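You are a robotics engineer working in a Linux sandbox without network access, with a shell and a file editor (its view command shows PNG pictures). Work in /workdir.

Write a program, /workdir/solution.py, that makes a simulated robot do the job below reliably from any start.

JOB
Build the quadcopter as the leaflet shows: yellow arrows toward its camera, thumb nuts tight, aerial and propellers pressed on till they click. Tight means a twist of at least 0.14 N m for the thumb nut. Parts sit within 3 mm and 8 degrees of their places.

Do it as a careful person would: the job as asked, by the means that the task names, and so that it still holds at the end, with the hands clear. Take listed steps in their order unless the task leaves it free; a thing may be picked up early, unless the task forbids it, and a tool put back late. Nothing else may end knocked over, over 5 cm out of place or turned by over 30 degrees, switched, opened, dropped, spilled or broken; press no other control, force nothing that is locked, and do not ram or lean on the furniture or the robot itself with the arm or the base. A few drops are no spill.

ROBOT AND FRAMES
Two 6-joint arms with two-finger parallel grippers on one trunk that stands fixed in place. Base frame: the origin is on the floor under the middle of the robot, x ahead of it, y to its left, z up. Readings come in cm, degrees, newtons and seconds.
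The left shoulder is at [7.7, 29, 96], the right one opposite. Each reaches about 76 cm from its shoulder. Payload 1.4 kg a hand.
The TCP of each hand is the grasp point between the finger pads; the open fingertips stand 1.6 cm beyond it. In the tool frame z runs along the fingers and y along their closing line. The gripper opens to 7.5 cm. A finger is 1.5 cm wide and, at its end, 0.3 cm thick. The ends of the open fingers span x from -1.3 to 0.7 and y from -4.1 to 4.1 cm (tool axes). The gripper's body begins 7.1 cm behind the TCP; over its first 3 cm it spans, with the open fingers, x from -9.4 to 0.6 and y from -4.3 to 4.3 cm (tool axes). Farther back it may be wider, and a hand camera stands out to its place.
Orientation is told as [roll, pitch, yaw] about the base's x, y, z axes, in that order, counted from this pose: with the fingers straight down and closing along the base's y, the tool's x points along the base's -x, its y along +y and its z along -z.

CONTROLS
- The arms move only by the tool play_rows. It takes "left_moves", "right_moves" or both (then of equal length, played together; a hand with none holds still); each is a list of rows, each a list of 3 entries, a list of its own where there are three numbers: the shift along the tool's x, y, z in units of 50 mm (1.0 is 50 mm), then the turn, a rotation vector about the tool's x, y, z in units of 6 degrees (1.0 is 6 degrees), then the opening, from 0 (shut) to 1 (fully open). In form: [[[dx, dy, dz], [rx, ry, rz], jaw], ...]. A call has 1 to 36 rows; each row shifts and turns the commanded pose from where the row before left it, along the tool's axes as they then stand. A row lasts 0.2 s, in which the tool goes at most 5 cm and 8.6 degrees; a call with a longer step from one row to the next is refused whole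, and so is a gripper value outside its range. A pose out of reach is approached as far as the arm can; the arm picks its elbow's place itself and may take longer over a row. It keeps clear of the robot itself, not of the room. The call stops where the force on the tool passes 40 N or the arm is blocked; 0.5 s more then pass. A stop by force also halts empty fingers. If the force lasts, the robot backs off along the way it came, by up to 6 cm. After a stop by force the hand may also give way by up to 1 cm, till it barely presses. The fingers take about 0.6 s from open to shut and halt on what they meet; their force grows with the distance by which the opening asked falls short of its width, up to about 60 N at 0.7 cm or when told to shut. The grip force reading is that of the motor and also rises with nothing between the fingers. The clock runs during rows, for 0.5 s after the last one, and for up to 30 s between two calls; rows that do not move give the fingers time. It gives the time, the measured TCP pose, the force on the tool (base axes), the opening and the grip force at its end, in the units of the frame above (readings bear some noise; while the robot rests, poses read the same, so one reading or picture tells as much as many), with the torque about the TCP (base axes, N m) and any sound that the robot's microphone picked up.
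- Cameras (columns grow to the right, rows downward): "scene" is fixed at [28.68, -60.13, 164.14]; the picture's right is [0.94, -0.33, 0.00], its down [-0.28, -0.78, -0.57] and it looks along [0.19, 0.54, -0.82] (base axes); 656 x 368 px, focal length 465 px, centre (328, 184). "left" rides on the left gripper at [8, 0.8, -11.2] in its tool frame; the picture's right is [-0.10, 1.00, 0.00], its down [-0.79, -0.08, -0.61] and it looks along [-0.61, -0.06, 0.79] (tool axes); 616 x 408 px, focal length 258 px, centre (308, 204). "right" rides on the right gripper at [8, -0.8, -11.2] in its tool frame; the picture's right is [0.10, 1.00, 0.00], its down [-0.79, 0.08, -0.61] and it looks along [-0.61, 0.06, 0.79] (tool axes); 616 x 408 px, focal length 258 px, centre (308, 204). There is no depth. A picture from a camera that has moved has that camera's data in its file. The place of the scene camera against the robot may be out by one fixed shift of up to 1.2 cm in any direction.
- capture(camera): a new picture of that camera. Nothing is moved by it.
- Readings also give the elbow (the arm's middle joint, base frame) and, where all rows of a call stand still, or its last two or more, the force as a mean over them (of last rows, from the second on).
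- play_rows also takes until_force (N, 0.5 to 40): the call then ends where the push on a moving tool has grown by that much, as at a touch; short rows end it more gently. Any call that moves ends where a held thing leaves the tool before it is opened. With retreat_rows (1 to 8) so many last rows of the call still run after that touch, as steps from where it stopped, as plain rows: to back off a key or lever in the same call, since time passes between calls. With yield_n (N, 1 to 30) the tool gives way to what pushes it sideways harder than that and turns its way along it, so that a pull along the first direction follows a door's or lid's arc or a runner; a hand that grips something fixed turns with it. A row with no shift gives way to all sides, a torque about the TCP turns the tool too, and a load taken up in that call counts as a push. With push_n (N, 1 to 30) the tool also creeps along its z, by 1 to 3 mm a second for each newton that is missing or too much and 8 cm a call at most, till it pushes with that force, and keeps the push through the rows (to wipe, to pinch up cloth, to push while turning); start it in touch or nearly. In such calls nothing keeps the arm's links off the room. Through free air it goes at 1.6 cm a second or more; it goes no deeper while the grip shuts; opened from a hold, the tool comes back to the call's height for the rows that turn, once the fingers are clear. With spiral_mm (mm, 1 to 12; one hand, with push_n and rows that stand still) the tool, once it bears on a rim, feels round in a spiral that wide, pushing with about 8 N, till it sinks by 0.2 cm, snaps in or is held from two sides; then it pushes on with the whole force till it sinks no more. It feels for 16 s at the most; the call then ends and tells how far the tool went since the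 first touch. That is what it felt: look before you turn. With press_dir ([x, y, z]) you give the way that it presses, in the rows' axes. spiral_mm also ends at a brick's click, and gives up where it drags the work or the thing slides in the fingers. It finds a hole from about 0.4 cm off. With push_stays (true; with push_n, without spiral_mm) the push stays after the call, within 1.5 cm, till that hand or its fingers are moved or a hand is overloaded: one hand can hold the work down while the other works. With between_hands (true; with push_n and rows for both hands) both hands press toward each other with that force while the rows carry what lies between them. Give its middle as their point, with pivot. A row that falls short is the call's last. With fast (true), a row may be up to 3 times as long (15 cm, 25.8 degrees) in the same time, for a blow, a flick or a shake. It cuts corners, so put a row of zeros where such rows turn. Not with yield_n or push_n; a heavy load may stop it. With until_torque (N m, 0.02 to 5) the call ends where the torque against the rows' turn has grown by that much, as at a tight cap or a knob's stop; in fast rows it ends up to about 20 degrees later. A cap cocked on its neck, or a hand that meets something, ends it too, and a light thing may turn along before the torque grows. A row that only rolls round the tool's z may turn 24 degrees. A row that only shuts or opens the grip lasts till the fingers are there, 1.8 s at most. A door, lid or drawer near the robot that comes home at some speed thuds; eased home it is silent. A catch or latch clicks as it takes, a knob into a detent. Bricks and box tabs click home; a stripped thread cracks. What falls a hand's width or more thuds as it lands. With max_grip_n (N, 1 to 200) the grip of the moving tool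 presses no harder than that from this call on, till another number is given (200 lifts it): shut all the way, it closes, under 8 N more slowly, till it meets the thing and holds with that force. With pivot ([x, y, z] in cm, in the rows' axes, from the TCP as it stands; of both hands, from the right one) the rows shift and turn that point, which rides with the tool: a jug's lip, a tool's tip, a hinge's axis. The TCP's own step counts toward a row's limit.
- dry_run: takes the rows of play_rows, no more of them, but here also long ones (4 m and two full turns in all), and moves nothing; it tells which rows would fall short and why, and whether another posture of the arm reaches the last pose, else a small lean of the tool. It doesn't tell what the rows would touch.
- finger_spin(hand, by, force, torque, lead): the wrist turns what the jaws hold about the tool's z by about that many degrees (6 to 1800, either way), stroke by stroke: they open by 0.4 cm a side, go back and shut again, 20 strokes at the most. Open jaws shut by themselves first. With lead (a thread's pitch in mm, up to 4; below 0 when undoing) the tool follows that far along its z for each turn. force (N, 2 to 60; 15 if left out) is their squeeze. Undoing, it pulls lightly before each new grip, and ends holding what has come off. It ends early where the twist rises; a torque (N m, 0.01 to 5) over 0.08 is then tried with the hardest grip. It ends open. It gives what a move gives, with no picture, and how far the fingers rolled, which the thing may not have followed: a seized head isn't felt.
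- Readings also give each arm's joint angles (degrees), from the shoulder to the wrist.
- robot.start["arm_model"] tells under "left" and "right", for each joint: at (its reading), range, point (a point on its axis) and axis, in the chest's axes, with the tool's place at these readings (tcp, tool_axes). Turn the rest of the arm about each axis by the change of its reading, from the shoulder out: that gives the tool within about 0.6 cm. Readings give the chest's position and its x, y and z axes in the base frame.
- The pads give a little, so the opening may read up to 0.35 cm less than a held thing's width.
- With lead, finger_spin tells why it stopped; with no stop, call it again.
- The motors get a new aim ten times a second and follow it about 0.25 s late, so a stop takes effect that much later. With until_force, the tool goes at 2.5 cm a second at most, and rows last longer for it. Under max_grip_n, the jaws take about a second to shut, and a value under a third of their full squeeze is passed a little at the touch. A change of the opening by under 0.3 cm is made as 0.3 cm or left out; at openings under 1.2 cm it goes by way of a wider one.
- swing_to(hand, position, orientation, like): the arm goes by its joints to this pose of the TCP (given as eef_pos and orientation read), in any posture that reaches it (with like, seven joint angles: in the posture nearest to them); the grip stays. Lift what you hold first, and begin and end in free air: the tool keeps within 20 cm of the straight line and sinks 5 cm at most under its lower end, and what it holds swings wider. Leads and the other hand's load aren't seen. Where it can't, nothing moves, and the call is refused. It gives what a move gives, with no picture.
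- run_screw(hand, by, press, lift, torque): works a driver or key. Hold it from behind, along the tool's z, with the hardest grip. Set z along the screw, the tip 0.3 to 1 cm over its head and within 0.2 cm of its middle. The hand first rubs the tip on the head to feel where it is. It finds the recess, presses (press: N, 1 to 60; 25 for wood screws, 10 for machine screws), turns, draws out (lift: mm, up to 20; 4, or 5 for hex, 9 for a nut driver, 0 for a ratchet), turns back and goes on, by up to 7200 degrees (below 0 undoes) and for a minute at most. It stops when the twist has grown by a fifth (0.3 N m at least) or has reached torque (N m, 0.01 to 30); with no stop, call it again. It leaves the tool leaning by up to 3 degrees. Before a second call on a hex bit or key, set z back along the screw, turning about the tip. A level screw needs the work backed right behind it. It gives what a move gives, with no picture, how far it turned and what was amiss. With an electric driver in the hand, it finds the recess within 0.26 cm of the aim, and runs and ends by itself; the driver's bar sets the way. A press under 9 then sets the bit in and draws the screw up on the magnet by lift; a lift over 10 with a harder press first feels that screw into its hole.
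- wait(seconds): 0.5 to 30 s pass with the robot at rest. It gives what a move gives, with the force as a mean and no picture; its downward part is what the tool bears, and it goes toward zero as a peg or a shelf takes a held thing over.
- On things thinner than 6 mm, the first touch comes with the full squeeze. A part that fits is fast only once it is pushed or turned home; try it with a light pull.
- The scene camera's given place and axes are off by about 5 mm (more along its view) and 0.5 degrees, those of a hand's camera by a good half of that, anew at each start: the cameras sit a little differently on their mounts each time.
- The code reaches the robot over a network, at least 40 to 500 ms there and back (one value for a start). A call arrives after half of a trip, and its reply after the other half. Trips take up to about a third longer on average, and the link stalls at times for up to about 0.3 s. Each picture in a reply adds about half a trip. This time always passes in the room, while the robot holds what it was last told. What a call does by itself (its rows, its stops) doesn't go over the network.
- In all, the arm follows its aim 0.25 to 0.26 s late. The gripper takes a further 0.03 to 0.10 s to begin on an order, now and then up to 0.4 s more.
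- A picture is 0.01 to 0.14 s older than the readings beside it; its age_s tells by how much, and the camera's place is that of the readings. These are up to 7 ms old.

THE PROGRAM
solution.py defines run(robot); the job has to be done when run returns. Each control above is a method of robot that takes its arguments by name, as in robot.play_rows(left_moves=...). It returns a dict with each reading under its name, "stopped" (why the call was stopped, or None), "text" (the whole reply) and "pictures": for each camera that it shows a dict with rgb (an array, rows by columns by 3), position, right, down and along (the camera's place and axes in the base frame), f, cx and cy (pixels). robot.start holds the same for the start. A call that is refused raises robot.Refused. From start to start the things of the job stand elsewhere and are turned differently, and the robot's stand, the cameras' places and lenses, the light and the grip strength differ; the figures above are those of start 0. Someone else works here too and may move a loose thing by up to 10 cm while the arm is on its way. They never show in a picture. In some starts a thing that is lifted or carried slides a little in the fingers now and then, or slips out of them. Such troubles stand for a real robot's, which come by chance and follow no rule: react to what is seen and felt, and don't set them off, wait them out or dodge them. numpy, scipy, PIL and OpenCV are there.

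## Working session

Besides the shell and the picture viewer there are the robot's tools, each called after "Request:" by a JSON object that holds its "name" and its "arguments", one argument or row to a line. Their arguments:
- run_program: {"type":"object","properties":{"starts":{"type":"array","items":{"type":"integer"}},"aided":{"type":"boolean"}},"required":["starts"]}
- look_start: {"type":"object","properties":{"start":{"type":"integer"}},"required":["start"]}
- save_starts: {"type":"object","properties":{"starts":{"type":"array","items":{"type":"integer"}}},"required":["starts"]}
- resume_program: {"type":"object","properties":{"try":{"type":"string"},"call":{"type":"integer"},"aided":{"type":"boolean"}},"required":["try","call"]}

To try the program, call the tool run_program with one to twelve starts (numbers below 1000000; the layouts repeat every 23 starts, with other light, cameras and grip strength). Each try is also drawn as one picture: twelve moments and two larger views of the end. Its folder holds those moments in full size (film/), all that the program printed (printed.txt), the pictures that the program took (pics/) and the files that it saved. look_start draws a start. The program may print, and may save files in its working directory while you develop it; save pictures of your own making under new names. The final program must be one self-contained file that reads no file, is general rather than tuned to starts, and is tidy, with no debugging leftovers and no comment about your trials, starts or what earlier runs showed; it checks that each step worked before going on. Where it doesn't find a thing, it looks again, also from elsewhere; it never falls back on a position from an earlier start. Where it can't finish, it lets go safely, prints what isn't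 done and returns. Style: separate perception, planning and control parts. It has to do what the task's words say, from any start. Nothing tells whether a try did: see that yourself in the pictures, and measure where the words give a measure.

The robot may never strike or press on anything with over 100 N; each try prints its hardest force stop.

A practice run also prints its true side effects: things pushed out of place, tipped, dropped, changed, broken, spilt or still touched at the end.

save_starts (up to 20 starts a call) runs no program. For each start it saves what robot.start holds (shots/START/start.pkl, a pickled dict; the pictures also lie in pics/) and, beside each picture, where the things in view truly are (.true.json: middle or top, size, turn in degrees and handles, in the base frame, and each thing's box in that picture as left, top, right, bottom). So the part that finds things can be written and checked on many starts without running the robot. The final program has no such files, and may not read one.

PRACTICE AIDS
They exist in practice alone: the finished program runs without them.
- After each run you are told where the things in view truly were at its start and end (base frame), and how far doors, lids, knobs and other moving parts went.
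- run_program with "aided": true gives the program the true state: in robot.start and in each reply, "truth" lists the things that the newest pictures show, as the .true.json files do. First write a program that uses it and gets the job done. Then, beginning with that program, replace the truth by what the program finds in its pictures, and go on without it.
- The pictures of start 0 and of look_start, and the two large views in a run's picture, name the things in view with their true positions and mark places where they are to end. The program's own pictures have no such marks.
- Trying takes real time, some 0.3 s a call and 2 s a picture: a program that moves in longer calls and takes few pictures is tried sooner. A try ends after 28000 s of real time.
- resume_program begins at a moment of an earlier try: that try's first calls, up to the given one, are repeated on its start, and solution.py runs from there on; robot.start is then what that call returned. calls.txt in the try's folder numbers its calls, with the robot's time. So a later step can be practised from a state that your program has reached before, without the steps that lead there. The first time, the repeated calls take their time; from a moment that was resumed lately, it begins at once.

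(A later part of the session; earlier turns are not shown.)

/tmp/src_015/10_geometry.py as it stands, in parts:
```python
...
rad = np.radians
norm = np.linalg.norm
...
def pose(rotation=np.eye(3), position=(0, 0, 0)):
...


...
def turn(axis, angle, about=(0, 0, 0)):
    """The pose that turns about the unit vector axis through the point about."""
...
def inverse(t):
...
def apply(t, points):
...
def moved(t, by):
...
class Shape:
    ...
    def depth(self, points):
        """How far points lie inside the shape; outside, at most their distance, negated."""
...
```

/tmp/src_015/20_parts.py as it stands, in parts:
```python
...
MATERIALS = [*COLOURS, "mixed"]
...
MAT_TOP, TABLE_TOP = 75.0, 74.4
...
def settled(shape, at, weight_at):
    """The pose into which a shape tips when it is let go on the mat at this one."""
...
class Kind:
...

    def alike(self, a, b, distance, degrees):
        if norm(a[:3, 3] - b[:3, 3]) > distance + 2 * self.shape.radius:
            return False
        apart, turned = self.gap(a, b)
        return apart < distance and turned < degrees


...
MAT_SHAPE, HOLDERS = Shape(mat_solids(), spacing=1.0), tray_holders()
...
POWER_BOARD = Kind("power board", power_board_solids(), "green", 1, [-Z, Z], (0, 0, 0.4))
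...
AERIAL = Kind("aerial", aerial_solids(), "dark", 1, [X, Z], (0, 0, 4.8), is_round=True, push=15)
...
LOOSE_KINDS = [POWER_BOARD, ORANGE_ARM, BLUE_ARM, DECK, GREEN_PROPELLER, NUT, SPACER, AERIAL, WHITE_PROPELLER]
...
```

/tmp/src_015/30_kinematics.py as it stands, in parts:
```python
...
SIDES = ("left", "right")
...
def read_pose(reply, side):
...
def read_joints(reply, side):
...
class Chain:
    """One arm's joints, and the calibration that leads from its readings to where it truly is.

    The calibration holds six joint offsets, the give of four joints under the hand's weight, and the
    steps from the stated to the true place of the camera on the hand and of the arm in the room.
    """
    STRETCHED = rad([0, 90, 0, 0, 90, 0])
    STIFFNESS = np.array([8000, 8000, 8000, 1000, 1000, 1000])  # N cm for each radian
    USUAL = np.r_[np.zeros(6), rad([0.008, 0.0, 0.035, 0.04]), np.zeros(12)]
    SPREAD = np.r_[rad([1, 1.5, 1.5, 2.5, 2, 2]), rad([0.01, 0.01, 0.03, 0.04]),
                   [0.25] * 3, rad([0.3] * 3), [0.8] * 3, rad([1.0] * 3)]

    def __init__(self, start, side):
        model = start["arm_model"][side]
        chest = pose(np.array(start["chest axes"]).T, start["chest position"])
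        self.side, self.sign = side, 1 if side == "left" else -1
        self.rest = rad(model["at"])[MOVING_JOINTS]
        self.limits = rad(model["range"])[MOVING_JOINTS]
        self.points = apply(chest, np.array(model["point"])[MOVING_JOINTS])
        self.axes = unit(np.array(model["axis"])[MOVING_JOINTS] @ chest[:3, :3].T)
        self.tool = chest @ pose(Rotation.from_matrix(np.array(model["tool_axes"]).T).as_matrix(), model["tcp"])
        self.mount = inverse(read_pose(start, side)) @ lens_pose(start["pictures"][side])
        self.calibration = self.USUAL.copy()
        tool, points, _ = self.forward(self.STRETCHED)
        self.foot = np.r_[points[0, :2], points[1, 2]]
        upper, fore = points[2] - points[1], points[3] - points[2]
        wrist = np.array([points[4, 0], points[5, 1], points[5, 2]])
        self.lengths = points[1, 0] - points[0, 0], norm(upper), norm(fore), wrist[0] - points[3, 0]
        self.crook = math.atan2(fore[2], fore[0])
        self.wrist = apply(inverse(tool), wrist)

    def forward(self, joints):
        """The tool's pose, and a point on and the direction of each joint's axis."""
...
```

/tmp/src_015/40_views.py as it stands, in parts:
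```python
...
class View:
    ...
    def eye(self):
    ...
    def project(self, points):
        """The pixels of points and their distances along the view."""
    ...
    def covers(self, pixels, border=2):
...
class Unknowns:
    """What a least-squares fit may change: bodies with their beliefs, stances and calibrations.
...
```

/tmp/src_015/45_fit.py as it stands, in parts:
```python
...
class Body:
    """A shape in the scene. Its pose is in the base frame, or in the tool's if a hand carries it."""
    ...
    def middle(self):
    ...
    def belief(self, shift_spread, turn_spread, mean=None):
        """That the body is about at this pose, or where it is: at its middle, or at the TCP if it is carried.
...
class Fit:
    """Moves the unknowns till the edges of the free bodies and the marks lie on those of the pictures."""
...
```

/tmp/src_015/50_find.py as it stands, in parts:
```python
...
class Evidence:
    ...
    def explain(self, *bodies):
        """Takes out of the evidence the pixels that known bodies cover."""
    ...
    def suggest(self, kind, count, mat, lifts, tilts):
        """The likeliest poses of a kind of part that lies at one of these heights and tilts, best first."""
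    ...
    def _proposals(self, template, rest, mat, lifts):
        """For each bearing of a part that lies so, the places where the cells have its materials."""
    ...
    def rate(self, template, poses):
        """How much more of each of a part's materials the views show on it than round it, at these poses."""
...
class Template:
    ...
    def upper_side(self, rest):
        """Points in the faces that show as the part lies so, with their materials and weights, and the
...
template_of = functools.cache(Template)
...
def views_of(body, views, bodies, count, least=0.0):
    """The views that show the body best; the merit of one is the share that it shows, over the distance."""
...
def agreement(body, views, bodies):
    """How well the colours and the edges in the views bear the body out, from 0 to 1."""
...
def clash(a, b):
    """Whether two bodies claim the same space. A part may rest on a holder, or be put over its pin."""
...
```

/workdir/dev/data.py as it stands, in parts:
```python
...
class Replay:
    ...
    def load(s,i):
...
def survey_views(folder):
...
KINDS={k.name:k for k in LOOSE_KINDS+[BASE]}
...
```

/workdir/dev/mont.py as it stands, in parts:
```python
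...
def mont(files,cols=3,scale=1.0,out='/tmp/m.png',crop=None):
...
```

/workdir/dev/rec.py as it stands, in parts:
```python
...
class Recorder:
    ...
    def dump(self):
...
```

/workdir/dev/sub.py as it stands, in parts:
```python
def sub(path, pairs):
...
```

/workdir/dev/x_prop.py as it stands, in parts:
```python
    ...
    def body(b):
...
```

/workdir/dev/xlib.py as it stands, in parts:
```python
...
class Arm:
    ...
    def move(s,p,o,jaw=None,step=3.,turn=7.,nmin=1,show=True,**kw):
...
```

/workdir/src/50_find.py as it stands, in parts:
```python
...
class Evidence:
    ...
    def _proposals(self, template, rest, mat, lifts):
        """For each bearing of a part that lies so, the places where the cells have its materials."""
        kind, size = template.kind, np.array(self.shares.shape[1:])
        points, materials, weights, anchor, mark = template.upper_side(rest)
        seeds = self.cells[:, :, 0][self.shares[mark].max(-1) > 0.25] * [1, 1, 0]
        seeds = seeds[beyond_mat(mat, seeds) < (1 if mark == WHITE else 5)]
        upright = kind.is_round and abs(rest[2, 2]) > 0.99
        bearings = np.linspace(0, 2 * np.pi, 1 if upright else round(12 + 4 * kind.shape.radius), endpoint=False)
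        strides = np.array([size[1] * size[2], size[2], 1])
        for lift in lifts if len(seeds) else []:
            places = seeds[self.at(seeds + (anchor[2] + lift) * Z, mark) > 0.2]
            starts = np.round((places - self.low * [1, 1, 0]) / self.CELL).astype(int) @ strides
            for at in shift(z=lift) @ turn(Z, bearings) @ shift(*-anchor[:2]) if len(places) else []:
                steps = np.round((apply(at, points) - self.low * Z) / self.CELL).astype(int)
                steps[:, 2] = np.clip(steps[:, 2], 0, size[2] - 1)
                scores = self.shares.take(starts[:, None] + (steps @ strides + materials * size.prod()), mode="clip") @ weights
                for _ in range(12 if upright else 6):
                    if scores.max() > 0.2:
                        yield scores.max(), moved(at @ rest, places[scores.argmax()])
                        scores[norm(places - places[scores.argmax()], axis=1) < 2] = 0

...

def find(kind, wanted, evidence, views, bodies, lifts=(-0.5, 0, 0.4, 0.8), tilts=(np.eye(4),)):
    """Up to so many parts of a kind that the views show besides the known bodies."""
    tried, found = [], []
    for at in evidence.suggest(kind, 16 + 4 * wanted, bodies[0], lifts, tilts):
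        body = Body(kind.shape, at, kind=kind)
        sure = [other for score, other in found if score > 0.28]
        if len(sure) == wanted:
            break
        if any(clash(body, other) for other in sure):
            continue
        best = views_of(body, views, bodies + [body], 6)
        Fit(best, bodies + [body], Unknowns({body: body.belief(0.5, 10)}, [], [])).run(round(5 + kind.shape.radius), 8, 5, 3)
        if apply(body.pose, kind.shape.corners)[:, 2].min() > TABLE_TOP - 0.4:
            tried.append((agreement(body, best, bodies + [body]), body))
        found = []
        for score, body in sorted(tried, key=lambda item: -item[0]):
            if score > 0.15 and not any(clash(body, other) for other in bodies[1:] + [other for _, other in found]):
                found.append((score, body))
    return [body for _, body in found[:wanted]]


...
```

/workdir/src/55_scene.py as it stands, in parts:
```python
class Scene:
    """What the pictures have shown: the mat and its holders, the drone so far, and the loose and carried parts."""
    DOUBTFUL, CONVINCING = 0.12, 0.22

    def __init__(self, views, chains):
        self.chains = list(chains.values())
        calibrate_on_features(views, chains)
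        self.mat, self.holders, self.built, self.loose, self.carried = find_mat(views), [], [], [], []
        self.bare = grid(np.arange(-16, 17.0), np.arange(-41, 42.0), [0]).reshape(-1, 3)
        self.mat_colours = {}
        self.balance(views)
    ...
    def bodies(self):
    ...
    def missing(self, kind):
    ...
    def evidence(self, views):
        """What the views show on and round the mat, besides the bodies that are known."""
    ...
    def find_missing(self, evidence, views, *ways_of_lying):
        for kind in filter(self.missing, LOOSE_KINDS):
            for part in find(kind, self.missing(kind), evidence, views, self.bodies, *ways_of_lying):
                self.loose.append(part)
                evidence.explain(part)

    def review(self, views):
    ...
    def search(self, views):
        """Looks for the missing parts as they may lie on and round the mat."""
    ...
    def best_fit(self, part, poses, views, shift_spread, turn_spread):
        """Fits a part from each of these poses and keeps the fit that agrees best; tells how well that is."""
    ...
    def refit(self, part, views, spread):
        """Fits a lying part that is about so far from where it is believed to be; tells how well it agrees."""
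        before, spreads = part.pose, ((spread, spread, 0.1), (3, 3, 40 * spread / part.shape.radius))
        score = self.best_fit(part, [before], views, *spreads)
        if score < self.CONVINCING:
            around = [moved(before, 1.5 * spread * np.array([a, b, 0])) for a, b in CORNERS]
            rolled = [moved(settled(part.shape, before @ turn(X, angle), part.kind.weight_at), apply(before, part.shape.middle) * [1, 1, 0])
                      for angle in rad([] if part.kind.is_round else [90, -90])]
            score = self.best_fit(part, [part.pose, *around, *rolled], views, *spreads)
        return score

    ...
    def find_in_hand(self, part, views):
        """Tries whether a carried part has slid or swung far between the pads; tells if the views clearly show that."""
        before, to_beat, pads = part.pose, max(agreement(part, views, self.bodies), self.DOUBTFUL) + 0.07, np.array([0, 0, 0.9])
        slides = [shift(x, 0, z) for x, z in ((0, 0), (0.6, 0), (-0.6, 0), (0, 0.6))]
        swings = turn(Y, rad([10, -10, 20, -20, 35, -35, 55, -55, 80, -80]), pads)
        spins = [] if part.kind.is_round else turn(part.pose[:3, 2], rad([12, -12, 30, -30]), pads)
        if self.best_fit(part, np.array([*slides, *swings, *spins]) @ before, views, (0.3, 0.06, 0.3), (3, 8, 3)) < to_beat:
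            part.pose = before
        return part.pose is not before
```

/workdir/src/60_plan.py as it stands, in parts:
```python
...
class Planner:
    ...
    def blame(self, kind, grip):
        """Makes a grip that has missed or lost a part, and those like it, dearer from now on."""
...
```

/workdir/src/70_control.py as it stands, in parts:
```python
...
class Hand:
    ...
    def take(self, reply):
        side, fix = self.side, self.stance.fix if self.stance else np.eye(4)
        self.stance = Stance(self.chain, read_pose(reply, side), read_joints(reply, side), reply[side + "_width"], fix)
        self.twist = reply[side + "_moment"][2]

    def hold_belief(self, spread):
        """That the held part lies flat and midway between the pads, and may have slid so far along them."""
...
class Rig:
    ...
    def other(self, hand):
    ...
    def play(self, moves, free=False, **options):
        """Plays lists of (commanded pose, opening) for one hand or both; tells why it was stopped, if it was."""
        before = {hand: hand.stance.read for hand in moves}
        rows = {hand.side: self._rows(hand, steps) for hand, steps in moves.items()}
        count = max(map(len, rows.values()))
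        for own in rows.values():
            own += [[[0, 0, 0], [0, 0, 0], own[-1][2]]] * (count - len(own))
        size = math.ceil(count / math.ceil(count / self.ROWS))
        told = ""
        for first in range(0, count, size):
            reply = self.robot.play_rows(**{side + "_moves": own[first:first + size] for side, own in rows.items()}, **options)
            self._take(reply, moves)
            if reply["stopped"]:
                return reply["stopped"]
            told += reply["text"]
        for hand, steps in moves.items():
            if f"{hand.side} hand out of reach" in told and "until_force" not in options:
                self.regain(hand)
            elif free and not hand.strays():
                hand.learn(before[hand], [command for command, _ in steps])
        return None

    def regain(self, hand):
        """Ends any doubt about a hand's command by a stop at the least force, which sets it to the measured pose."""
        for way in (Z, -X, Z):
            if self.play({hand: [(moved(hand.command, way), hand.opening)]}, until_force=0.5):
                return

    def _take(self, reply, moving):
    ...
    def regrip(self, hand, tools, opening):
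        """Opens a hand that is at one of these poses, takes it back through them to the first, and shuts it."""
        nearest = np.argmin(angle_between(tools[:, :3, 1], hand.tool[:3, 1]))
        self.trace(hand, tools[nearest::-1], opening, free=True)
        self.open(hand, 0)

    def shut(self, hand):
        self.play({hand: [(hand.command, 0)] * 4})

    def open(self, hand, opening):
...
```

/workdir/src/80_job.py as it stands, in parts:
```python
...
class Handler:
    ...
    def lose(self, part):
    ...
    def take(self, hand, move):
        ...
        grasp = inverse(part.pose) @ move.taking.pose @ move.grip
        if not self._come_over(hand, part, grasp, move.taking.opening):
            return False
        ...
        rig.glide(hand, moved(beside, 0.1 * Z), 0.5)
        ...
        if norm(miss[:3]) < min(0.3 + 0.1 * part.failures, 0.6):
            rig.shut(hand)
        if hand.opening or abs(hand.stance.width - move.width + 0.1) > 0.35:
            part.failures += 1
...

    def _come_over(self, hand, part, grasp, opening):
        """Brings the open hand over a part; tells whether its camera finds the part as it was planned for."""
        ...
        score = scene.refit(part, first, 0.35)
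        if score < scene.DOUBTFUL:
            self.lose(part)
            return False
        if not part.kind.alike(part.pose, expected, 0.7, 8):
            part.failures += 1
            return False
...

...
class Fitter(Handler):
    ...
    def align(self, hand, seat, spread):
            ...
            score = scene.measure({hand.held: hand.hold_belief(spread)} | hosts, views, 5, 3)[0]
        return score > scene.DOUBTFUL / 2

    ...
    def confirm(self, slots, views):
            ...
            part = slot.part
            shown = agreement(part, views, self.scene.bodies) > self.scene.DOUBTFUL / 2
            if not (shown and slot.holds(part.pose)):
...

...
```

```bash
cd /workdir; cat dev/env.py; cat > /tmp/t.py <<'EOF'
exec(open('/workdir/dev/env.py').read());exec(open('/workdir/dev/data.py').read())
import time
for run,n,kind,P in (('017',5,AERIAL,(71.5,39.3,76.2)),('017',9,POWER_BOARD,(75.4,-32.4,75.6))):
    r,ch,V=survey_views(f'/workdir/runs/{run}_start{n}')
    t=time.time();sc=Scene(V,ch);print(n,'time',time.time()-t,[(k.name,sc.missing(k)) for k in LOOSE_KINDS if sc.missing(k)],'mat',sc.mat.pose[:3,3])
    ev=sc.evidence(V)
    for at in ev.suggest(kind,20,sc.mat,(-0.5,0,0.4,0.8),(np.eye(4),))[:8]:
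        b=Body(kind.shape,at,kind=kind);best=views_of(b,V,sc.bodies+[b],6)
        m0=b.middle
        Fit(best,sc.bodies+[b],Unknowns({b:b.belief(.5,10)},[],[])).run(round(5+kind.shape.radius),8,5,3)
        print('  ',m0.round(1),b.middle.round(1),'%.2f'%b.pose[2,2],len(best),'%.2f'%agreement(b,best,sc.bodies+[b]),'low %.2f'%apply(b.pose,kind.shape.corners)[:,2].min(),[o.kind and o.kind.name for o in sc.bodies[1:] if clash(b,o)])
    pickle.dump((ch,V,sc),open(f'/tmp/q{n}.pkl','wb'))
EOF
python3 /tmp/t.py
```

```text
import glob,pickle,sys,os,time
os.environ['OPENBLAS_NUM_THREADS']='1'
for _f in sorted(glob.glob('/workdir/src/*.py')): exec(compile(open(_f).read(),_f,'exec'))
np.set_printoptions(linewidth=200,suppress=True,precision=2)
sys.path.insert(0,'/workdir/dev')
from mont import mont
5 time 29.20746088027954 [('aerial', 1)] mat [55.63  1.34 75.  ]
   [ 34.2 -40.5  78.9] [ 34.1 -40.7  78.8] 0.31 4 0.02 low 77.54 []
   [ 34.9 -31.2  78.7] [ 34.8 -31.2  78.1] -1.00 6 0.03 low 74.60 []
   [35.  20.3 79.9] [35.1 20.  79.9] -0.99 6 0.02 low 76.27 []
   [35.  20.5 79.2] [35.1 20.4 79. ] -0.98 6 0.02 low 75.36 []
   [ 34.9 -30.6  79.2] [ 34.9 -30.7  78.9] -1.00 6 0.03 low 75.47 []
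   [ 34.9 -29.9  79.6] [ 34.7 -30.3  79.3] -1.00 6 0.03 low 75.76 []
   [ 34.4 -31.1  76.9] [ 34.8 -31.2  76.7] 0.10 6 0.03 low 75.02 []
   [ 35.  -34.6  78.9] [ 34.9 -34.4  78.3] -1.00 3 0.04 low 74.90 []
9 time 24.088383674621582 [('power board', 1)] mat [55.47  2.16 75.  ]
   [ 76.7 -32.4  75.6] [ 76.6 -32.3  75.6] 0.99 6 0.45 low 74.04 []
   [ 76.  -32.8  75.2] [ 76.4 -32.3  74.2] -0.99 6 0.38 low 73.26 []
   [ 75.  -33.   75.1] [ 76.4 -32.3  74.2] -0.99 6 0.41 low 73.26 []
   [ 75.  -32.7  75.3] [ 76.4 -32.3  74.2] -0.99 6 0.39 low 73.26 []
   [ 74.9 -31.8  75.3] [ 76.4 -32.3  74.2] -0.99 6 0.40 low 72.96 []
   [ 73.7 -34.2  75.4] [ 75.1 -33.8  74.4] -0.94 6 0.17 low 73.17 []
   [ 73.9 -30.8  75.6] [ 76.4 -32.3  74.2] -0.99 6 0.40 low 72.96 []
   [ 72.1 -30.   76.3] [ 72.6 -29.9  76.9] 0.94 6 0.05 low 74.59 []
```

```bash
cd /workdir; sed -n 20,84p src/50_find.py; cat > /tmp/t.py <<'EOF'
exec(open('/workdir/dev/env.py').read());exec(open('/workdir/dev/data.py').read())
ch,V,sc=pickle.load(open('/tmp/q5.pkl','rb'))
P=np.array([72.3,38.8,76.2]);ims=[]
for v in V:
    uv,z=v.project(P)
    if z>3 and v.covers(uv): 
        h=7*v.focal/z;k=125/h;ims.append((z,cv2.warpAffine(v.rgb[...,::-1].copy(),np.array([[k,0,125-k*uv[0]],[0,k,125-k*uv[1]]]),(250,250))))
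ims.sort(key=lambda x:x[0]);print([round(z) for z,_ in ims]);mont([i for _,i in ims[:10]],5)
print([(b.kind.name,b.middle.round(1)) for b in sc.loose if norm(b.middle-P)<15])
EOF
python3 /tmp/t.py
```

```text
def take_mat_colour(view, bare):
    """Sets a view's white balance from points of bare mat; tells if it shows enough of them."""
    pixels, depths = view.project(bare)
    columns, rows = pixels[view.covers(pixels) & (depths > 1) & (norm(bare - view.eye, axis=1) < 50)].astype(int).T
    colours = view.rgb[rows, columns][clear_of_hands(view)[rows, columns]]
    if len(colours) >= 40:
        view.mat_colour = np.median(colours, axis=0).astype(np.float32)
    return len(colours) >= 40


def grid(xs, ys, zs):
    return np.stack(np.meshgrid(xs, ys, zs, indexing="ij"), -1)


def beyond_mat(mat, points):
    """How far points lie beyond the mat's edge; what lies beyond its near edge counts three times."""
    x, y, _ = apply(inverse(mat.pose), points).T
    return np.maximum(np.maximum(x - mat.shape.high[0], 3 * (mat.shape.low[0] - x)), np.abs(y) - mat.shape.high[1])


class Evidence:
    """For cells of space: in what share of the views each material shows where the cell is.

    The layer of the mixed material holds how much the views count. Wide white fields are left out.
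    """
    CELL = 0.4

    def __init__(self, views, low, high):
        self.low = np.array(low, float)
        self.cells = grid(*(np.arange(a, b + 0.01, self.CELL) for a, b in zip(low, high)))
        points = self.cells.reshape(-1, 3)
        self.sums, self.sources = np.zeros((len(points), len(MATERIALS)), np.float32), []
        for view in views:
            layers = cv2.GaussianBlur(shares(view.rgb / view.mat_colour, slice(None)), (5, 5), 0.9)
            layers[..., MIXED] = 1
            layers = (layers * 255 * clear_of_hands(view)[..., None]).astype(np.uint8).reshape(-1, len(MATERIALS))
            pixels, depths = view.project(points)
            rows = np.flatnonzero(view.covers(pixels, 0) & (depths > 3)).astype(np.int32)
            pixels = np.round(pixels[rows]).astype(np.int32) @ np.array([1, view.size[0]], np.int32)
            weights = ((25 / np.maximum(norm(points[rows] - view.eye, axis=1), 15)) ** 2 / 255).astype(np.float32)[:, None]
            self.sums[rows] += layers[pixels] * weights
            self.sources.append((view, layers, rows, pixels, weights))
        self._share_out()

    def _share_out(self):
        self.shares = (self.sums / (self.sums[:, MIXED:] + 0.15)).T.reshape(-1, *self.cells.shape[:3]).copy()
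        self.shares[WHITE] = ndimage.white_tophat(self.shares[WHITE], (13, 13, 1))

    def at(self, points, materials):
        places = (points - self.low) / self.CELL
        layers = np.broadcast_to(materials, places.shape[:-1])
        return ndimage.map_coordinates(self.shares, [layers, *np.moveaxis(places, -1, 0)], order=1, mode="nearest")

    def explain(self, *bodies):
        """Takes out of the evidence the pixels that known bodies cover."""
        for view, layers, rows, pixels, weights in self.sources:
            covered = silhouette(view, bodies, 1).ravel()
            hit = np.flatnonzero(covered[pixels])
            self.sums[rows[hit]] -= layers[pixels[hit]] * weights[hit]
            layers[covered] = 0
        self._share_out()

    def suggest(self, kind, count, mat, lifts, tilts):
        """The likeliest poses of a kind of part that lies at one of these heights and tilts, best first."""
        template = template_of(kind)Traceback (most recent call last):
  File "/tmp/t.py", line 8, in <module>
    ims.sort(key=lambda x:x[0]);print([round(z) for z,_ in ims]);mont([i for _,i in ims[:10]],5)
                                       ~~~~~^^^
TypeError: type numpy.ndarray doesn't define __round__ method
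```

```bash
cd /workdir; sed -i 's/round(z)/int(z)/' /tmp/t.py; python3 /tmp/t.py; grep -n "def aerial_solids" -A10 src/20_parts.py
```

```text
[27, 29, 31, 33, 36, 37, 38, 44, 49, 50, 50, 54, 61, 74, 87, 87, 92]
[('orange motor arm', array([67.9, 25.9, 77.2])), ('blue motor arm', array([59.2, 40.5, 77.8]))]
100:def aerial_solids():
101-    """Origin: the tip of the pin; z points to the head."""
102-    return [lathe([(0.15, 0), (0.27, 0.2), (0.27, 1.08)], "mixed", sides=8), rod(0.62, (1.08, 1.8), "dark", sides=12),
103-            rod(0.3, (1.8, 5.29), "dark", sides=8), lathe([(1.9, 5.29), (1.9, 6.37), (1.52, 6.78)], "white")]
104-
105-
106-def propeller_solids(colour, pitch):
107-    """Origin: the mouth of the bore; x runs along the blades."""
108-    a = np.arange(14) * 2 * np.pi / 14
109-    rim = np.c_[3.2 * np.cos(a), 0.85 * np.sin(a), 0 * a]
110-    blade = Solid(np.vstack([rim, [(1.6 * u, 0, 0.11 * v) for u, v in CORNERS]]), colour)
```

View /tmp/m.png

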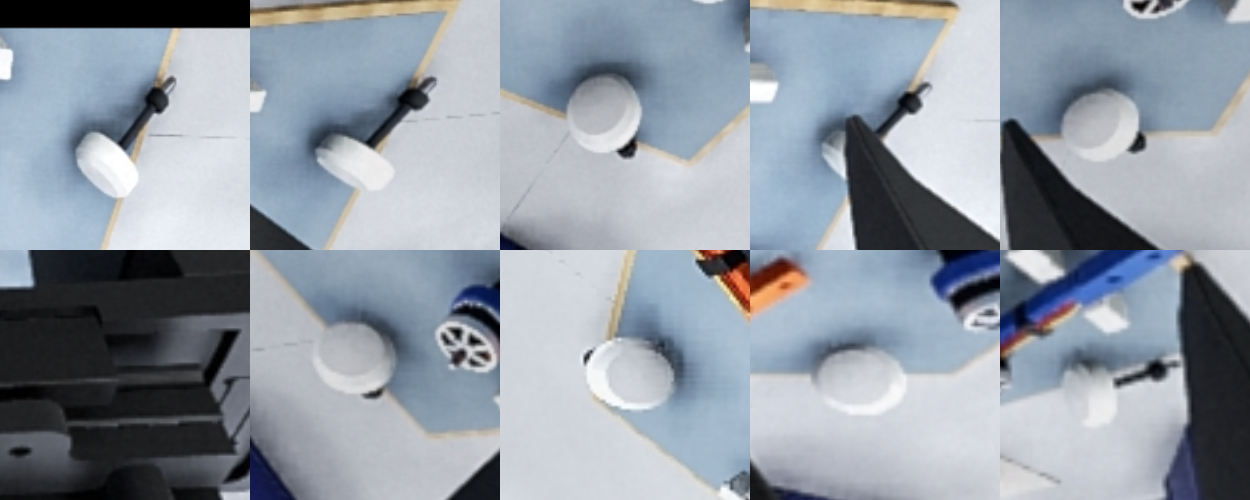

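```bash
cd /workdir; cat > /tmp/t.py <<'EOF'
exec(open('/workdir/dev/env.py').read());exec(open('/workdir/dev/data.py').read())
ch,V,sc=pickle.load(open('/tmp/q5.pkl','rb'))
sc.mat.shape=MAT_SHAPE
for b in sc.bodies:
    if b.kind: b.kind=KINDS[b.kind.name];b.shape=b.kind.shape
P=np.array([72.6,38.8,76.2]);kind=AERIAL
ev=sc.evidence(V);T=template_of(kind)
props=sorted((it for rest in kind.rests for it in ev._proposals(T,rest,sc.mat,(-0.5,0,0.4,0.8))),key=lambda i:-i[0])
poses=np.array([a for _,a in props]);d=norm(apply(poses,kind.shape.middle)-P,axis=1);R=ev.rate(T,poses)
print(len(props),'near',[(k,round(props[k][0],2),round(R[k],2),d[k].round(1)) for k in np.flatnonzero(d<3)[:10]],'top rate',np.sort(R)[::-1][[0,10,50,200]])
best=None
for yaw in range(0,360,10):
  for dx in (-1,0,1):
    at=moved(turn(Z,rad(yaw))@kind.rests[0],(P+[dx,0,0])*[1,1,0]);r=ev.rate(T,at[None])[0]
    if best is None or r>best[0]: best=(r,at,yaw)
b=Body(kind.shape,best[1],kind=kind);vs=views_of(b,V,sc.bodies+[b],6)
Fit(vs,sc.bodies+[b],Unknowns({b:b.belief(.5,10)},[],[])).run(9,8,5,3);print(best[0],best[2],b.middle,agreement(b,vs,sc.bodies+[b]),ev.rate(T,b.pose[None]))
pts,mats,w,anchor,mark=T.upper_side(kind.rests[0]);G=b.pose@inverse(kind.rests[0])
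print('mark',MATERIALS[mark],'anchor share',ev.at(apply(G,anchor)[None],mark),[(MATERIALS[m],ev.at(apply(G,pts[mats==m]),m).mean().round(2)) for m in set(mats)])
EOF
python3 /tmp/t.py
```

```text
Traceback (most recent call last):
  File "/tmp/t.py", line 10, in <module>
    print(len(props),'near',[(k,round(props[k][0],2),round(R[k],2),d[k].round(1)) for k in np.flatnonzero(d<3)[:10]],'top rate',np.sort(R)[::-1][[0,10,50,200]])
                                                                                                                                ~~~~~~~~~~~~~~~~^^^^^^^^^^^^^^^
IndexError: index 200 is out of bounds for axis 0 with size 156
```

```bash
cd /workdir; sed -i 's/\[0,10,50,200\]/[0,10,50]/' /tmp/t.py; python3 /tmp/t.py
```

```text
156 near [] top rate [0.14 0.11 0.08]
0.21165664673106946 230 [73.   38.62 76.25] 0.3194466774889693 [0.27]
mark dark anchor share [0.18] [('white', np.float32(0.26)), ('dark', np.float32(0.21))]
```

```bash
cd /workdir; cat > /tmp/t.py <<'EOF'
exec(open('/workdir/dev/env.py').read());exec(open('/workdir/dev/data.py').read())
import re
for f in sorted(glob.glob('/workdir/runs/01*_start*/log.pkl')):
    L=pickle.load(open(f,'rb'));seen=0
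    if 'arm_model' not in L[0][2]: continue
    ch={k:Chain(L[0][2],k) for k in SIDES} if 'left' in L[0][2]['pictures'] else None
    for i,(n,kw,d) in enumerate(L):
        m=re.search(r'(left|right) hand out of reach.*?row (\d+): (the arm would meet[^;]*)',d.get('text',''))
        if m and m.group(2)!='1':
            s=m.group(1);T=read_pose(d,s);J=read_joints(d,s);pts=ch[s].forward(J)[1]
            print(f[14:25],i,s,m.group(2),len(kw[s+'_moves']),m.group(3)[19:],'tcp',T[:3,3].round(),'cam',(T@ch[s].mount)[:3,3].round(),'J',np.degrees(J).round(),'elbow',pts[2].round(),'wrist',pts[3].round(),'other',np.round(d[SIDES[s=='left']+'_eef_pos']))
EOF
python3 /tmp/t.py; grep "travel\|REGAIN" runs/017_start3/trace.txt | sed -n 6,20p | cut -c1-150
```

```text
015_start1/ 227 left 12 16 the robot's body tcp [ 39. -19.  88.] cam [ 29. -18.  79.] J [ 71.  65.  85. -74. 159. -11.] elbow [ 14.   5. 107.] wrist [ 20. -11.  89.] other [ 45. -40.  96.]
017_start2/ 292 left 5 24 the robot's body tcp [ 31. -17.  84.] cam [ 18. -17.  86.] J [ 68.  44.  84.  24. 124.  70.] elbow [ 14.  11. 115.] wrist [ 22. -10. 105.] other [ 54. -19.  86.]
017_start3/ 66 left 22 25 the robot's body tcp [ 29. -31.  84.] cam [ 33. -20.  91.] J [ 74.  65.  49.  27.  94. -70.] elbow [ 13.   5. 107.] wrist [ 20. -19. 103.] other [ 40. -46.  86.]
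017_start3/ 70 left 16 25 the robot's body tcp [ 28. -32.  83.] cam [ 19. -22.  85.] J [71. 65. 49. 18. 99. 32.] elbow [ 14.   5. 107.] wrist [ 23. -18. 102.] other [ 46. -45.  84.]
017_start3/ 82 left 10 17 the other arm tcp [ 25. -31.  83.] cam [ 22. -18.  87.] J [ 78.  67.  43.  28. 108. -18.] elbow [ 11.   4. 106.] wrist [ 17. -20. 103.] other [ 39. -43.  86.]
 144.7 #67 travel left True [ 9.8 6.2 19.9 -0. 0.5 1.8] other (39.8,-45.4,85.5) L8 b49
 149.9 #70 !! REGAIN left [-15.4 31.6 -25.2 22.6 -27.3 -33.8]
 153.3 #73 !! REGAIN left [ -5.2 31.6 -44.7 22.6 -27.4 -33.8]
 156.6 #76 !! REGAIN right [-39.2 20.2 20.5 -0.1 -4.1 44.2]
 161.7 #78 !! REGAIN left [ 20.6 28. -52.5 22.6 -27.5 -34. ]
 162.7 #79 !! travel left False [ 19.6 30.4 -49.9 22.5 -24.8 -35.9] other (49.2,-46.4,81.7) L-1 b-110
 166.6 #82 !! REGAIN left [ 35.4 -4.8 -32.6 -16.8 20.6 22.4]
 167.8 #83 !! travel left False [ 33.5 -2.7 -32.4 -17.2 19.2 23.6] other (38.5,-42.7,86.4) L-1 b-72
 177.5 #86 travel right True [-1.3 1.5 0.6 -0.2 -0.2 -0.6] other (44.0,39.8,95.6) L15 b-0
 194.8 #96 travel right True [-0.6 1.3 1.7 0.3 -0.2 -0.5] other (43.9,39.8,95.6) L15 b-0
 212.4 #105 travel left True [ 0.6 -0.7 2.5 -0.1 0. 0.1] other (43.9,-39.9,95.8) L15 b-0
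 233.1 #117 travel left True [ 0.2 -2.2 3.6 0. -0.4 0. ] other (43.9,-39.9,95.8) L15 b-0
 247.7 #126 travel right True [-1.8 -1.4 3.3 0.1 -0.2 -0.1] other (43.2,5.0,81.0) L49 b-21
 265.3 #138 travel right True [-1.8 0.1 -2.9 -0.4 0.8 -0.1] other (43.2,4.9,81.1) L49 b-21
 281.7 #148 travel left True [-0. -1.5 -3.9 -0.1 0.1 0. ] other (55.0,-38.2,83.0) L19 b19
```

```bash
cd /workdir; grep -n "def depth" -A8 src/10_geometry.py; cat > /tmp/e.py <<'EOF'
exec(open('/workdir/dev/sub.py').read())
sub('src/30_kinematics.py',[
('''    STIFFNESS = np.array''','''    INWARD = rad(58)  # Swung farther inward, the arm would meet the trunk.
    STIFFNESS = np.array'''),
('''        self.points = apply(chest''','''        self.limits[0, 1] = self.INWARD
        self.points = apply(chest'''),
])
sub('src/70_control.py',[
('''            if reply["stopped"]:
                return reply["stopped"]
''','''            if reply["stopped"]:
                for hand in [] if "until_torque" in options else moves:
                    self.regain(hand)
                return reply["stopped"]
'''),
(''' in told and "until_force" not in options:''',''' in told:'''),
('''        """Ends any doubt about a hand's command by a stop at the least force, which sets it to the measured pose."""
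        for way in (Z, -X, Z):
            if self.play({hand: [(moved(hand.command, way), hand.opening)]}, until_force=0.5):
                return
''','''        """Ends any doubt about a hand's command by sending the arm to where it is."""
        position, orientation, joints = hand.readings
        hand.command = hand.stance.read
        with contextlib.suppress(self.robot.Refused):
            self._take(self.robot.swing_to(hand=hand.side, position=position, orientation=orientation, like=joints), [hand])
'''),
('''        self.twist = reply[side + "_moment"][2]
''','''        self.twist = reply[side + "_moment"][2]
        self.readings = [reply[side + name] for name in ("_eef_pos", "_orientation", "_joint angles")]
'''),
('''        self.open(hand, 0)

    def shut(self, hand):
        self.play({hand: [(hand.command, 0)] * 4})
''','''        self.shut(hand, rows=1)

    def shut(self, hand, gently=False, rows=4):
        self.play({hand: [(hand.command, 0)] * rows}, max_grip_n=20 if gently else 200)
'''),
])
sub('src/80_job.py',[
('''            rig.shut(hand)
''','''            rig.shut(hand, gently=part.kind in PROPELLERS and not move.leaving.slot)
'''),
('''        if score < scene.DOUBTFUL:
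            self.lose(part)
            return False
''','''        if score < scene.DOUBTFUL:
            self.planner.blame(part.kind, grip)
            self.lose(part)
            return False
'''),
('''    def _come_over(self, hand, part, grasp, opening):''','''    def _come_over(self, hand, part, grasp, opening, grip):'''),
('''self._come_over(hand, part, grasp, move.taking.opening)''','''self._come_over(hand, part, grasp, move.taking.opening, move.grip)'''),
('''        return score > scene.DOUBTFUL / 2''','''        return score > scene.FAINT'''),
('''self.scene.bodies) > self.scene.DOUBTFUL / 2''','''self.scene.bodies) > self.scene.FAINT'''),
])
sub('src/20_parts.py',[
('''    def alike(self, a, b, distance, degrees):''','''    def rolled(self, at):
        """The other ways in which a long part may lie on the mat along the same line."""
        poses = [settled(self.shape, at @ turn(X, angle), self.weight_at) for angle in rad([] if self.is_round else [90, 180, 270])]
        return [moved(other, (apply(at, self.weight_at) - apply(other, self.weight_at)) * [1, 1, 0]) for other in poses]

    def alike(self, a, b, distance, degrees):'''),
])
sub('src/55_scene.py',[
('''    DOUBTFUL, CONVINCING = 0.12, 0.22''','''    FAINT, DOUBTFUL, CONVINCING = 0.06, 0.09, 0.22'''),
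('''        score = self.best_fit(part, [before], views, *spreads)
''','''        score = self.best_fit(part, [before, *part.kind.rolled(before) * (part.kind in PROPELLERS)], views, *spreads)
'''),
('''            rolled = [moved(settled(part.shape, before @ turn(X, angle), part.kind.weight_at), apply(before, part.shape.middle) * [1, 1, 0])
                      for angle in rad([] if part.kind.is_round else [90, -90])]
            score = self.best_fit(part, [part.pose, *around, *rolled], views, *spreads)
''','''            score = self.best_fit(part, [part.pose, *around, *part.kind.rolled(part.pose)], views, *spreads)
'''),
('max(agreement(part, views, self.bodies), self.DOUBTFUL) + 0.07','max(agreement(part, views, self.bodies), 0.12) + 0.07'),
('''        for kind in filter(self.missing, LOOSE_KINDS):
            for part in find(kind, self.missing(kind), evidence, views, self.bodies, *ways_of_lying):
                self.loose.append(part)
                evidence.explain(part)
''','''        """Adds the missing parts that the views show: first those that stand out, then fainter ones."""
        for evidence.least in (0.2, 0.1):
            for kind in filter(self.missing, LOOSE_KINDS):
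                for part in find(kind, self.missing(kind), evidence, views, self.bodies, *ways_of_lying):
                    self.loose.append(part)
                    evidence.explain(part)
'''),
])
sub('src/50_find.py',[
('''Wide white fields are left out.
''','''Wide white fields are left out.
    A place is suggested for a part where the least share of the views shows its materials.
'''),
('''        self.low = np.array(low, float)
''','''        self.low, self.least = np.array(low, float), 0.2
'''),
('.max(-1) > 0.25]','.max(-1) > 1.25 * self.least]'),
('* Z, mark) > 0.2]','* Z, mark) > self.least]'),
('if scores.max() > 0.2:','if scores.max() > self.least:'),
('''def find(kind, wanted''','''def supported(body, bodies):
    """Whether a body touches the table or another body, and hasn't sunk into the table."""
    points = apply(body.pose, body.shape.cloud)
    gaps = [points[:, 2].min() - MAT_TOP, *(-other.shape.depth(apply(inverse(other.pose), points)).max() for other in bodies[1:]
                                            if norm(other.middle - body.middle) < other.shape.radius + body.shape.radius)]
    return min(gaps) < 0.8 and gaps[0] > TABLE_TOP - MAT_TOP - 0.7


def find(kind, wanted'''),
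('''        Fit(best, bodies + [body], Unknowns({body: body.belief(0.5, 10)}, [], [])).run(round(5 + kind.shape.radius), 8, 5, 3)
        if apply(body.pose, kind.shape.corners)[:, 2].min() > TABLE_TOP - 0.4:
            tried.append((agreement(body, best, bodies + [body]), body))
''','''        tried += fitted(body, best)
        if kind in PROPELLERS and tried and tried[-1][1] is body and tried[-1][0] > 0.12:
            tried += [item for other in kind.rolled(body.pose) for item in fitted(Body(kind.shape, other, kind=kind), best)]
'''),
('''    tried, found = [], []
''','''    def fitted(body, best):
        Fit(best, bodies + [body], Unknowns({body: body.belief(0.5, 10)}, [], [])).run(round(5 + kind.shape.radius), 8, 5, 3)
        return [(agreement(body, best, bodies + [body]), body)] if supported(body, bodies) else []

    tried, found = [], []
'''),
])
EOF
python3 /tmp/e.py; head -22 src/10_geometry.py; ls /tmp/*.py | head -40; cat dev/dry.py | head -30
```

```text
202:    def depth(self, points):
203-        """How far points lie inside the shape; outside, at most their distance, negated."""
204-        outside = np.maximum.reduceat(points @ self.normals.T - self.levels, self.starts, axis=-1)
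205-        return -outside.min(-1)
206-
207-    def cast(self, origin, directions):
208-        """The range and the face at which rays from origin meet the shape (inf, -1 if they miss)."""
209-        ranges, faces = np.full(len(directions), np.inf), np.full(len(directions), -1)
210-        origins = np.broadcast_to(origin, directions.shape)
"""Builds the quadcopter of the leaflet with two arms and their hand cameras.

Lengths are in cm and angles in radians unless a name says otherwise. A pose is a 4 x 4 matrix in
the robot's base frame.
"""
import collections
import functools
import itertools
import math

import cv2
import numpy as np
from scipy import ndimage
from scipy.spatial import ConvexHull
from scipy.spatial.distance import cdist
from scipy.spatial.transform import Rotation

# ======================================================================================== geometry

X, Y, Z = np.eye(3)
rad = np.radians
norm = np.linalg.norm
/tmp/a.py
/tmp/b.py
/tmp/c.py
/tmp/d.py
/tmp/d1.py
/tmp/e.py
/tmp/f.py
/tmp/f1.py
/tmp/g.py
/tmp/g2.py
/tmp/lag.py
/tmp/m1.py
/tmp/m2.py
/tmp/m3.py
/tmp/o.py
/tmp/p.py
/tmp/pt.py
/tmp/q.py
/tmp/rp.py
/tmp/s.py
/tmp/s1.py
/tmp/s2.py
/tmp/s3.py
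/tmp/s4.py
/tmp/t.py
/tmp/t2.py
exec(open('/workdir/dev/env.py').read());exec(open('/workdir/dev/data.py').read())
verbose='-v' in sys.argv
f=lambda T:'(%.0f,%.0f,%.1f) L%.0f b%.0f'%(*T[:3,3],np.degrees(np.arctan2(-T[2,0],-T[2,2])),np.degrees(heading(np.cross(T[:3,1],Z))))
def level(sc): sc.built[0].pose=shift(*sc.built[0].pose[:3,3])@turn(Z,heading(sc.built[0].pose[:3,0]))
for s in [int(a) for a in sys.argv[1:] if a!='-v']:
    ch,V,sc=load_scene(s);del V;level(sc)
    pl=Planner(sc);t0=time.time();line=[];steps=leaflet_steps(sc.built[0]);N=0;worst=0
    while steps:
        slots=steps[0];n=0;name=slots[0].kind.name[-6:];extra=''
        while slots:
            t=time.time();m=pl.next_move(steps) if n<22 else None;n+=1;N+=1
            if m is None:
                sl=min(slots,key=lambda s:s.goal[0,3]);b=[b for b in sc.loose if b.kind is sl.kind];
                print('   fail',s,n,sl.name,[x.middle for x in b],'pick',[float(round(pl._takings([x],x.kind,pl.fixed_relief()).costs.min(),1)) for x in b],'goal',pl._fittings([sl],[]).costs.min())
                slots.remove(sl)
                b=b[0];sc.loose.remove(b);b.pose=sl.goal;sl.part=b;sc.built.append(b);continue
            part,L=m.taking.part,m.leaving
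            if verbose:print('%-16s %-5s w%.1f %-28s -> %-28s %-28s cost %.1f  %.1fs'%(part.kind.name,m.side,m.width,f(m.taking.pose@m.grip),f(L.pose@m.grip),L.slot.name if L.slot else '',m.cost,time.time()-t))
            sc.loose.remove(part)
            if L.slot:
                slots.remove(L.slot);sc.built.append(part);part.pose=L.pose;L.slot.part=part;worst=max(worst,m.cost)
                if part.kind is NUT: extra+=' %.0f'%(7.5*(len(pl.stroke(part,L.pose)[1])-1))
                if part.kind.push:
                    c=ch[m.side];j=c.joints_for(L.pose@m.grip);ld=part.kind.push*c.lead(j,inverse(m.grip)[:3,3],part.kind in PROPELLERS)
                    extra+=' %.0f/%.0f'%(np.degrees(abs(ld).max()),norm(c.forward(j+ld)[0][:3,3]-c.forward(j)[0][:3,3]))
            else: sc.loose.append(Body(part.shape,L.rest,kind=part.kind))
        line.append(f'{name} {n}'+(f' ({extra[1:]})' if extra else ''));steps.pop(0)
    print(s,'%.0fs'%(time.time()-t0),N,' | '.join(line),'worst %.1f'%worst,flush=True)
```

```bash
cd /workdir && ls src dev && wc -l src/* && head -30 src/10_geometry.py && cat build.sh
```

```text
dev:
all.py
data.py
dry.py
env.py
keys.py
kin.py
mock.py
mont.py
params.pkl
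point.py
rec.py
servo.py
sfm.py
shapes.py
show.py
sub.py
trace.py
x1.py
x_all.py
x_arms.py
x_nut.py
x_on.py
x_prop.py
x_survey.py
xlib.py

src:
10_geometry.py
20_parts.py
30_kinematics.py
40_views.py
45_fit.py
50_find.py
55_scene.py
60_plan.py
70_control.py
80_job.py
   223 src/10_geometry.py
   263 src/20_parts.py
   177 src/30_kinematics.py
   195 src/40_views.py
   171 src/45_fit.py
   291 src/50_find.py
   114 src/55_scene.py
   618 src/60_plan.py
   203 src/70_control.py
   488 src/80_job.py
  2743 total
"""Builds the quadcopter of the leaflet with two arms and their hand cameras.

Lengths are in cm and angles in radians unless a name says otherwise. A pose is a 4 x 4 matrix in
the robot's base frame.
"""
import collections
import functools
import itertools
import math

import cv2
import numpy as np
from scipy import ndimage
from scipy.spatial import ConvexHull
from scipy.spatial.distance import cdist
from scipy.spatial.transform import Rotation

# ======================================================================================== geometry

X, Y, Z = np.eye(3)
rad = np.radians
norm = np.linalg.norm
RANDOM = np.random.default_rng(0)


def unit(v):
    return v / np.maximum(norm(v, axis=-1, keepdims=True), 1e-9)


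def wrap(angle):
#!/bin/bash
# usage: build.sh [experiment file]  -> solution.py (with tracing if an experiment is given)
cd /workdir; mkdir -p hist
if [ -n "$1" ]; then cat src/*.py dev/rec.py dev/keys.py dev/trace.py "$@" > solution.py; else cat src/*.py > solution.py; fi
n=$(ls runs | cut -d_ -f1 | sort -n | tail -1); cp solution.py hist/$(printf %03d $((10#$n+1))).py
```

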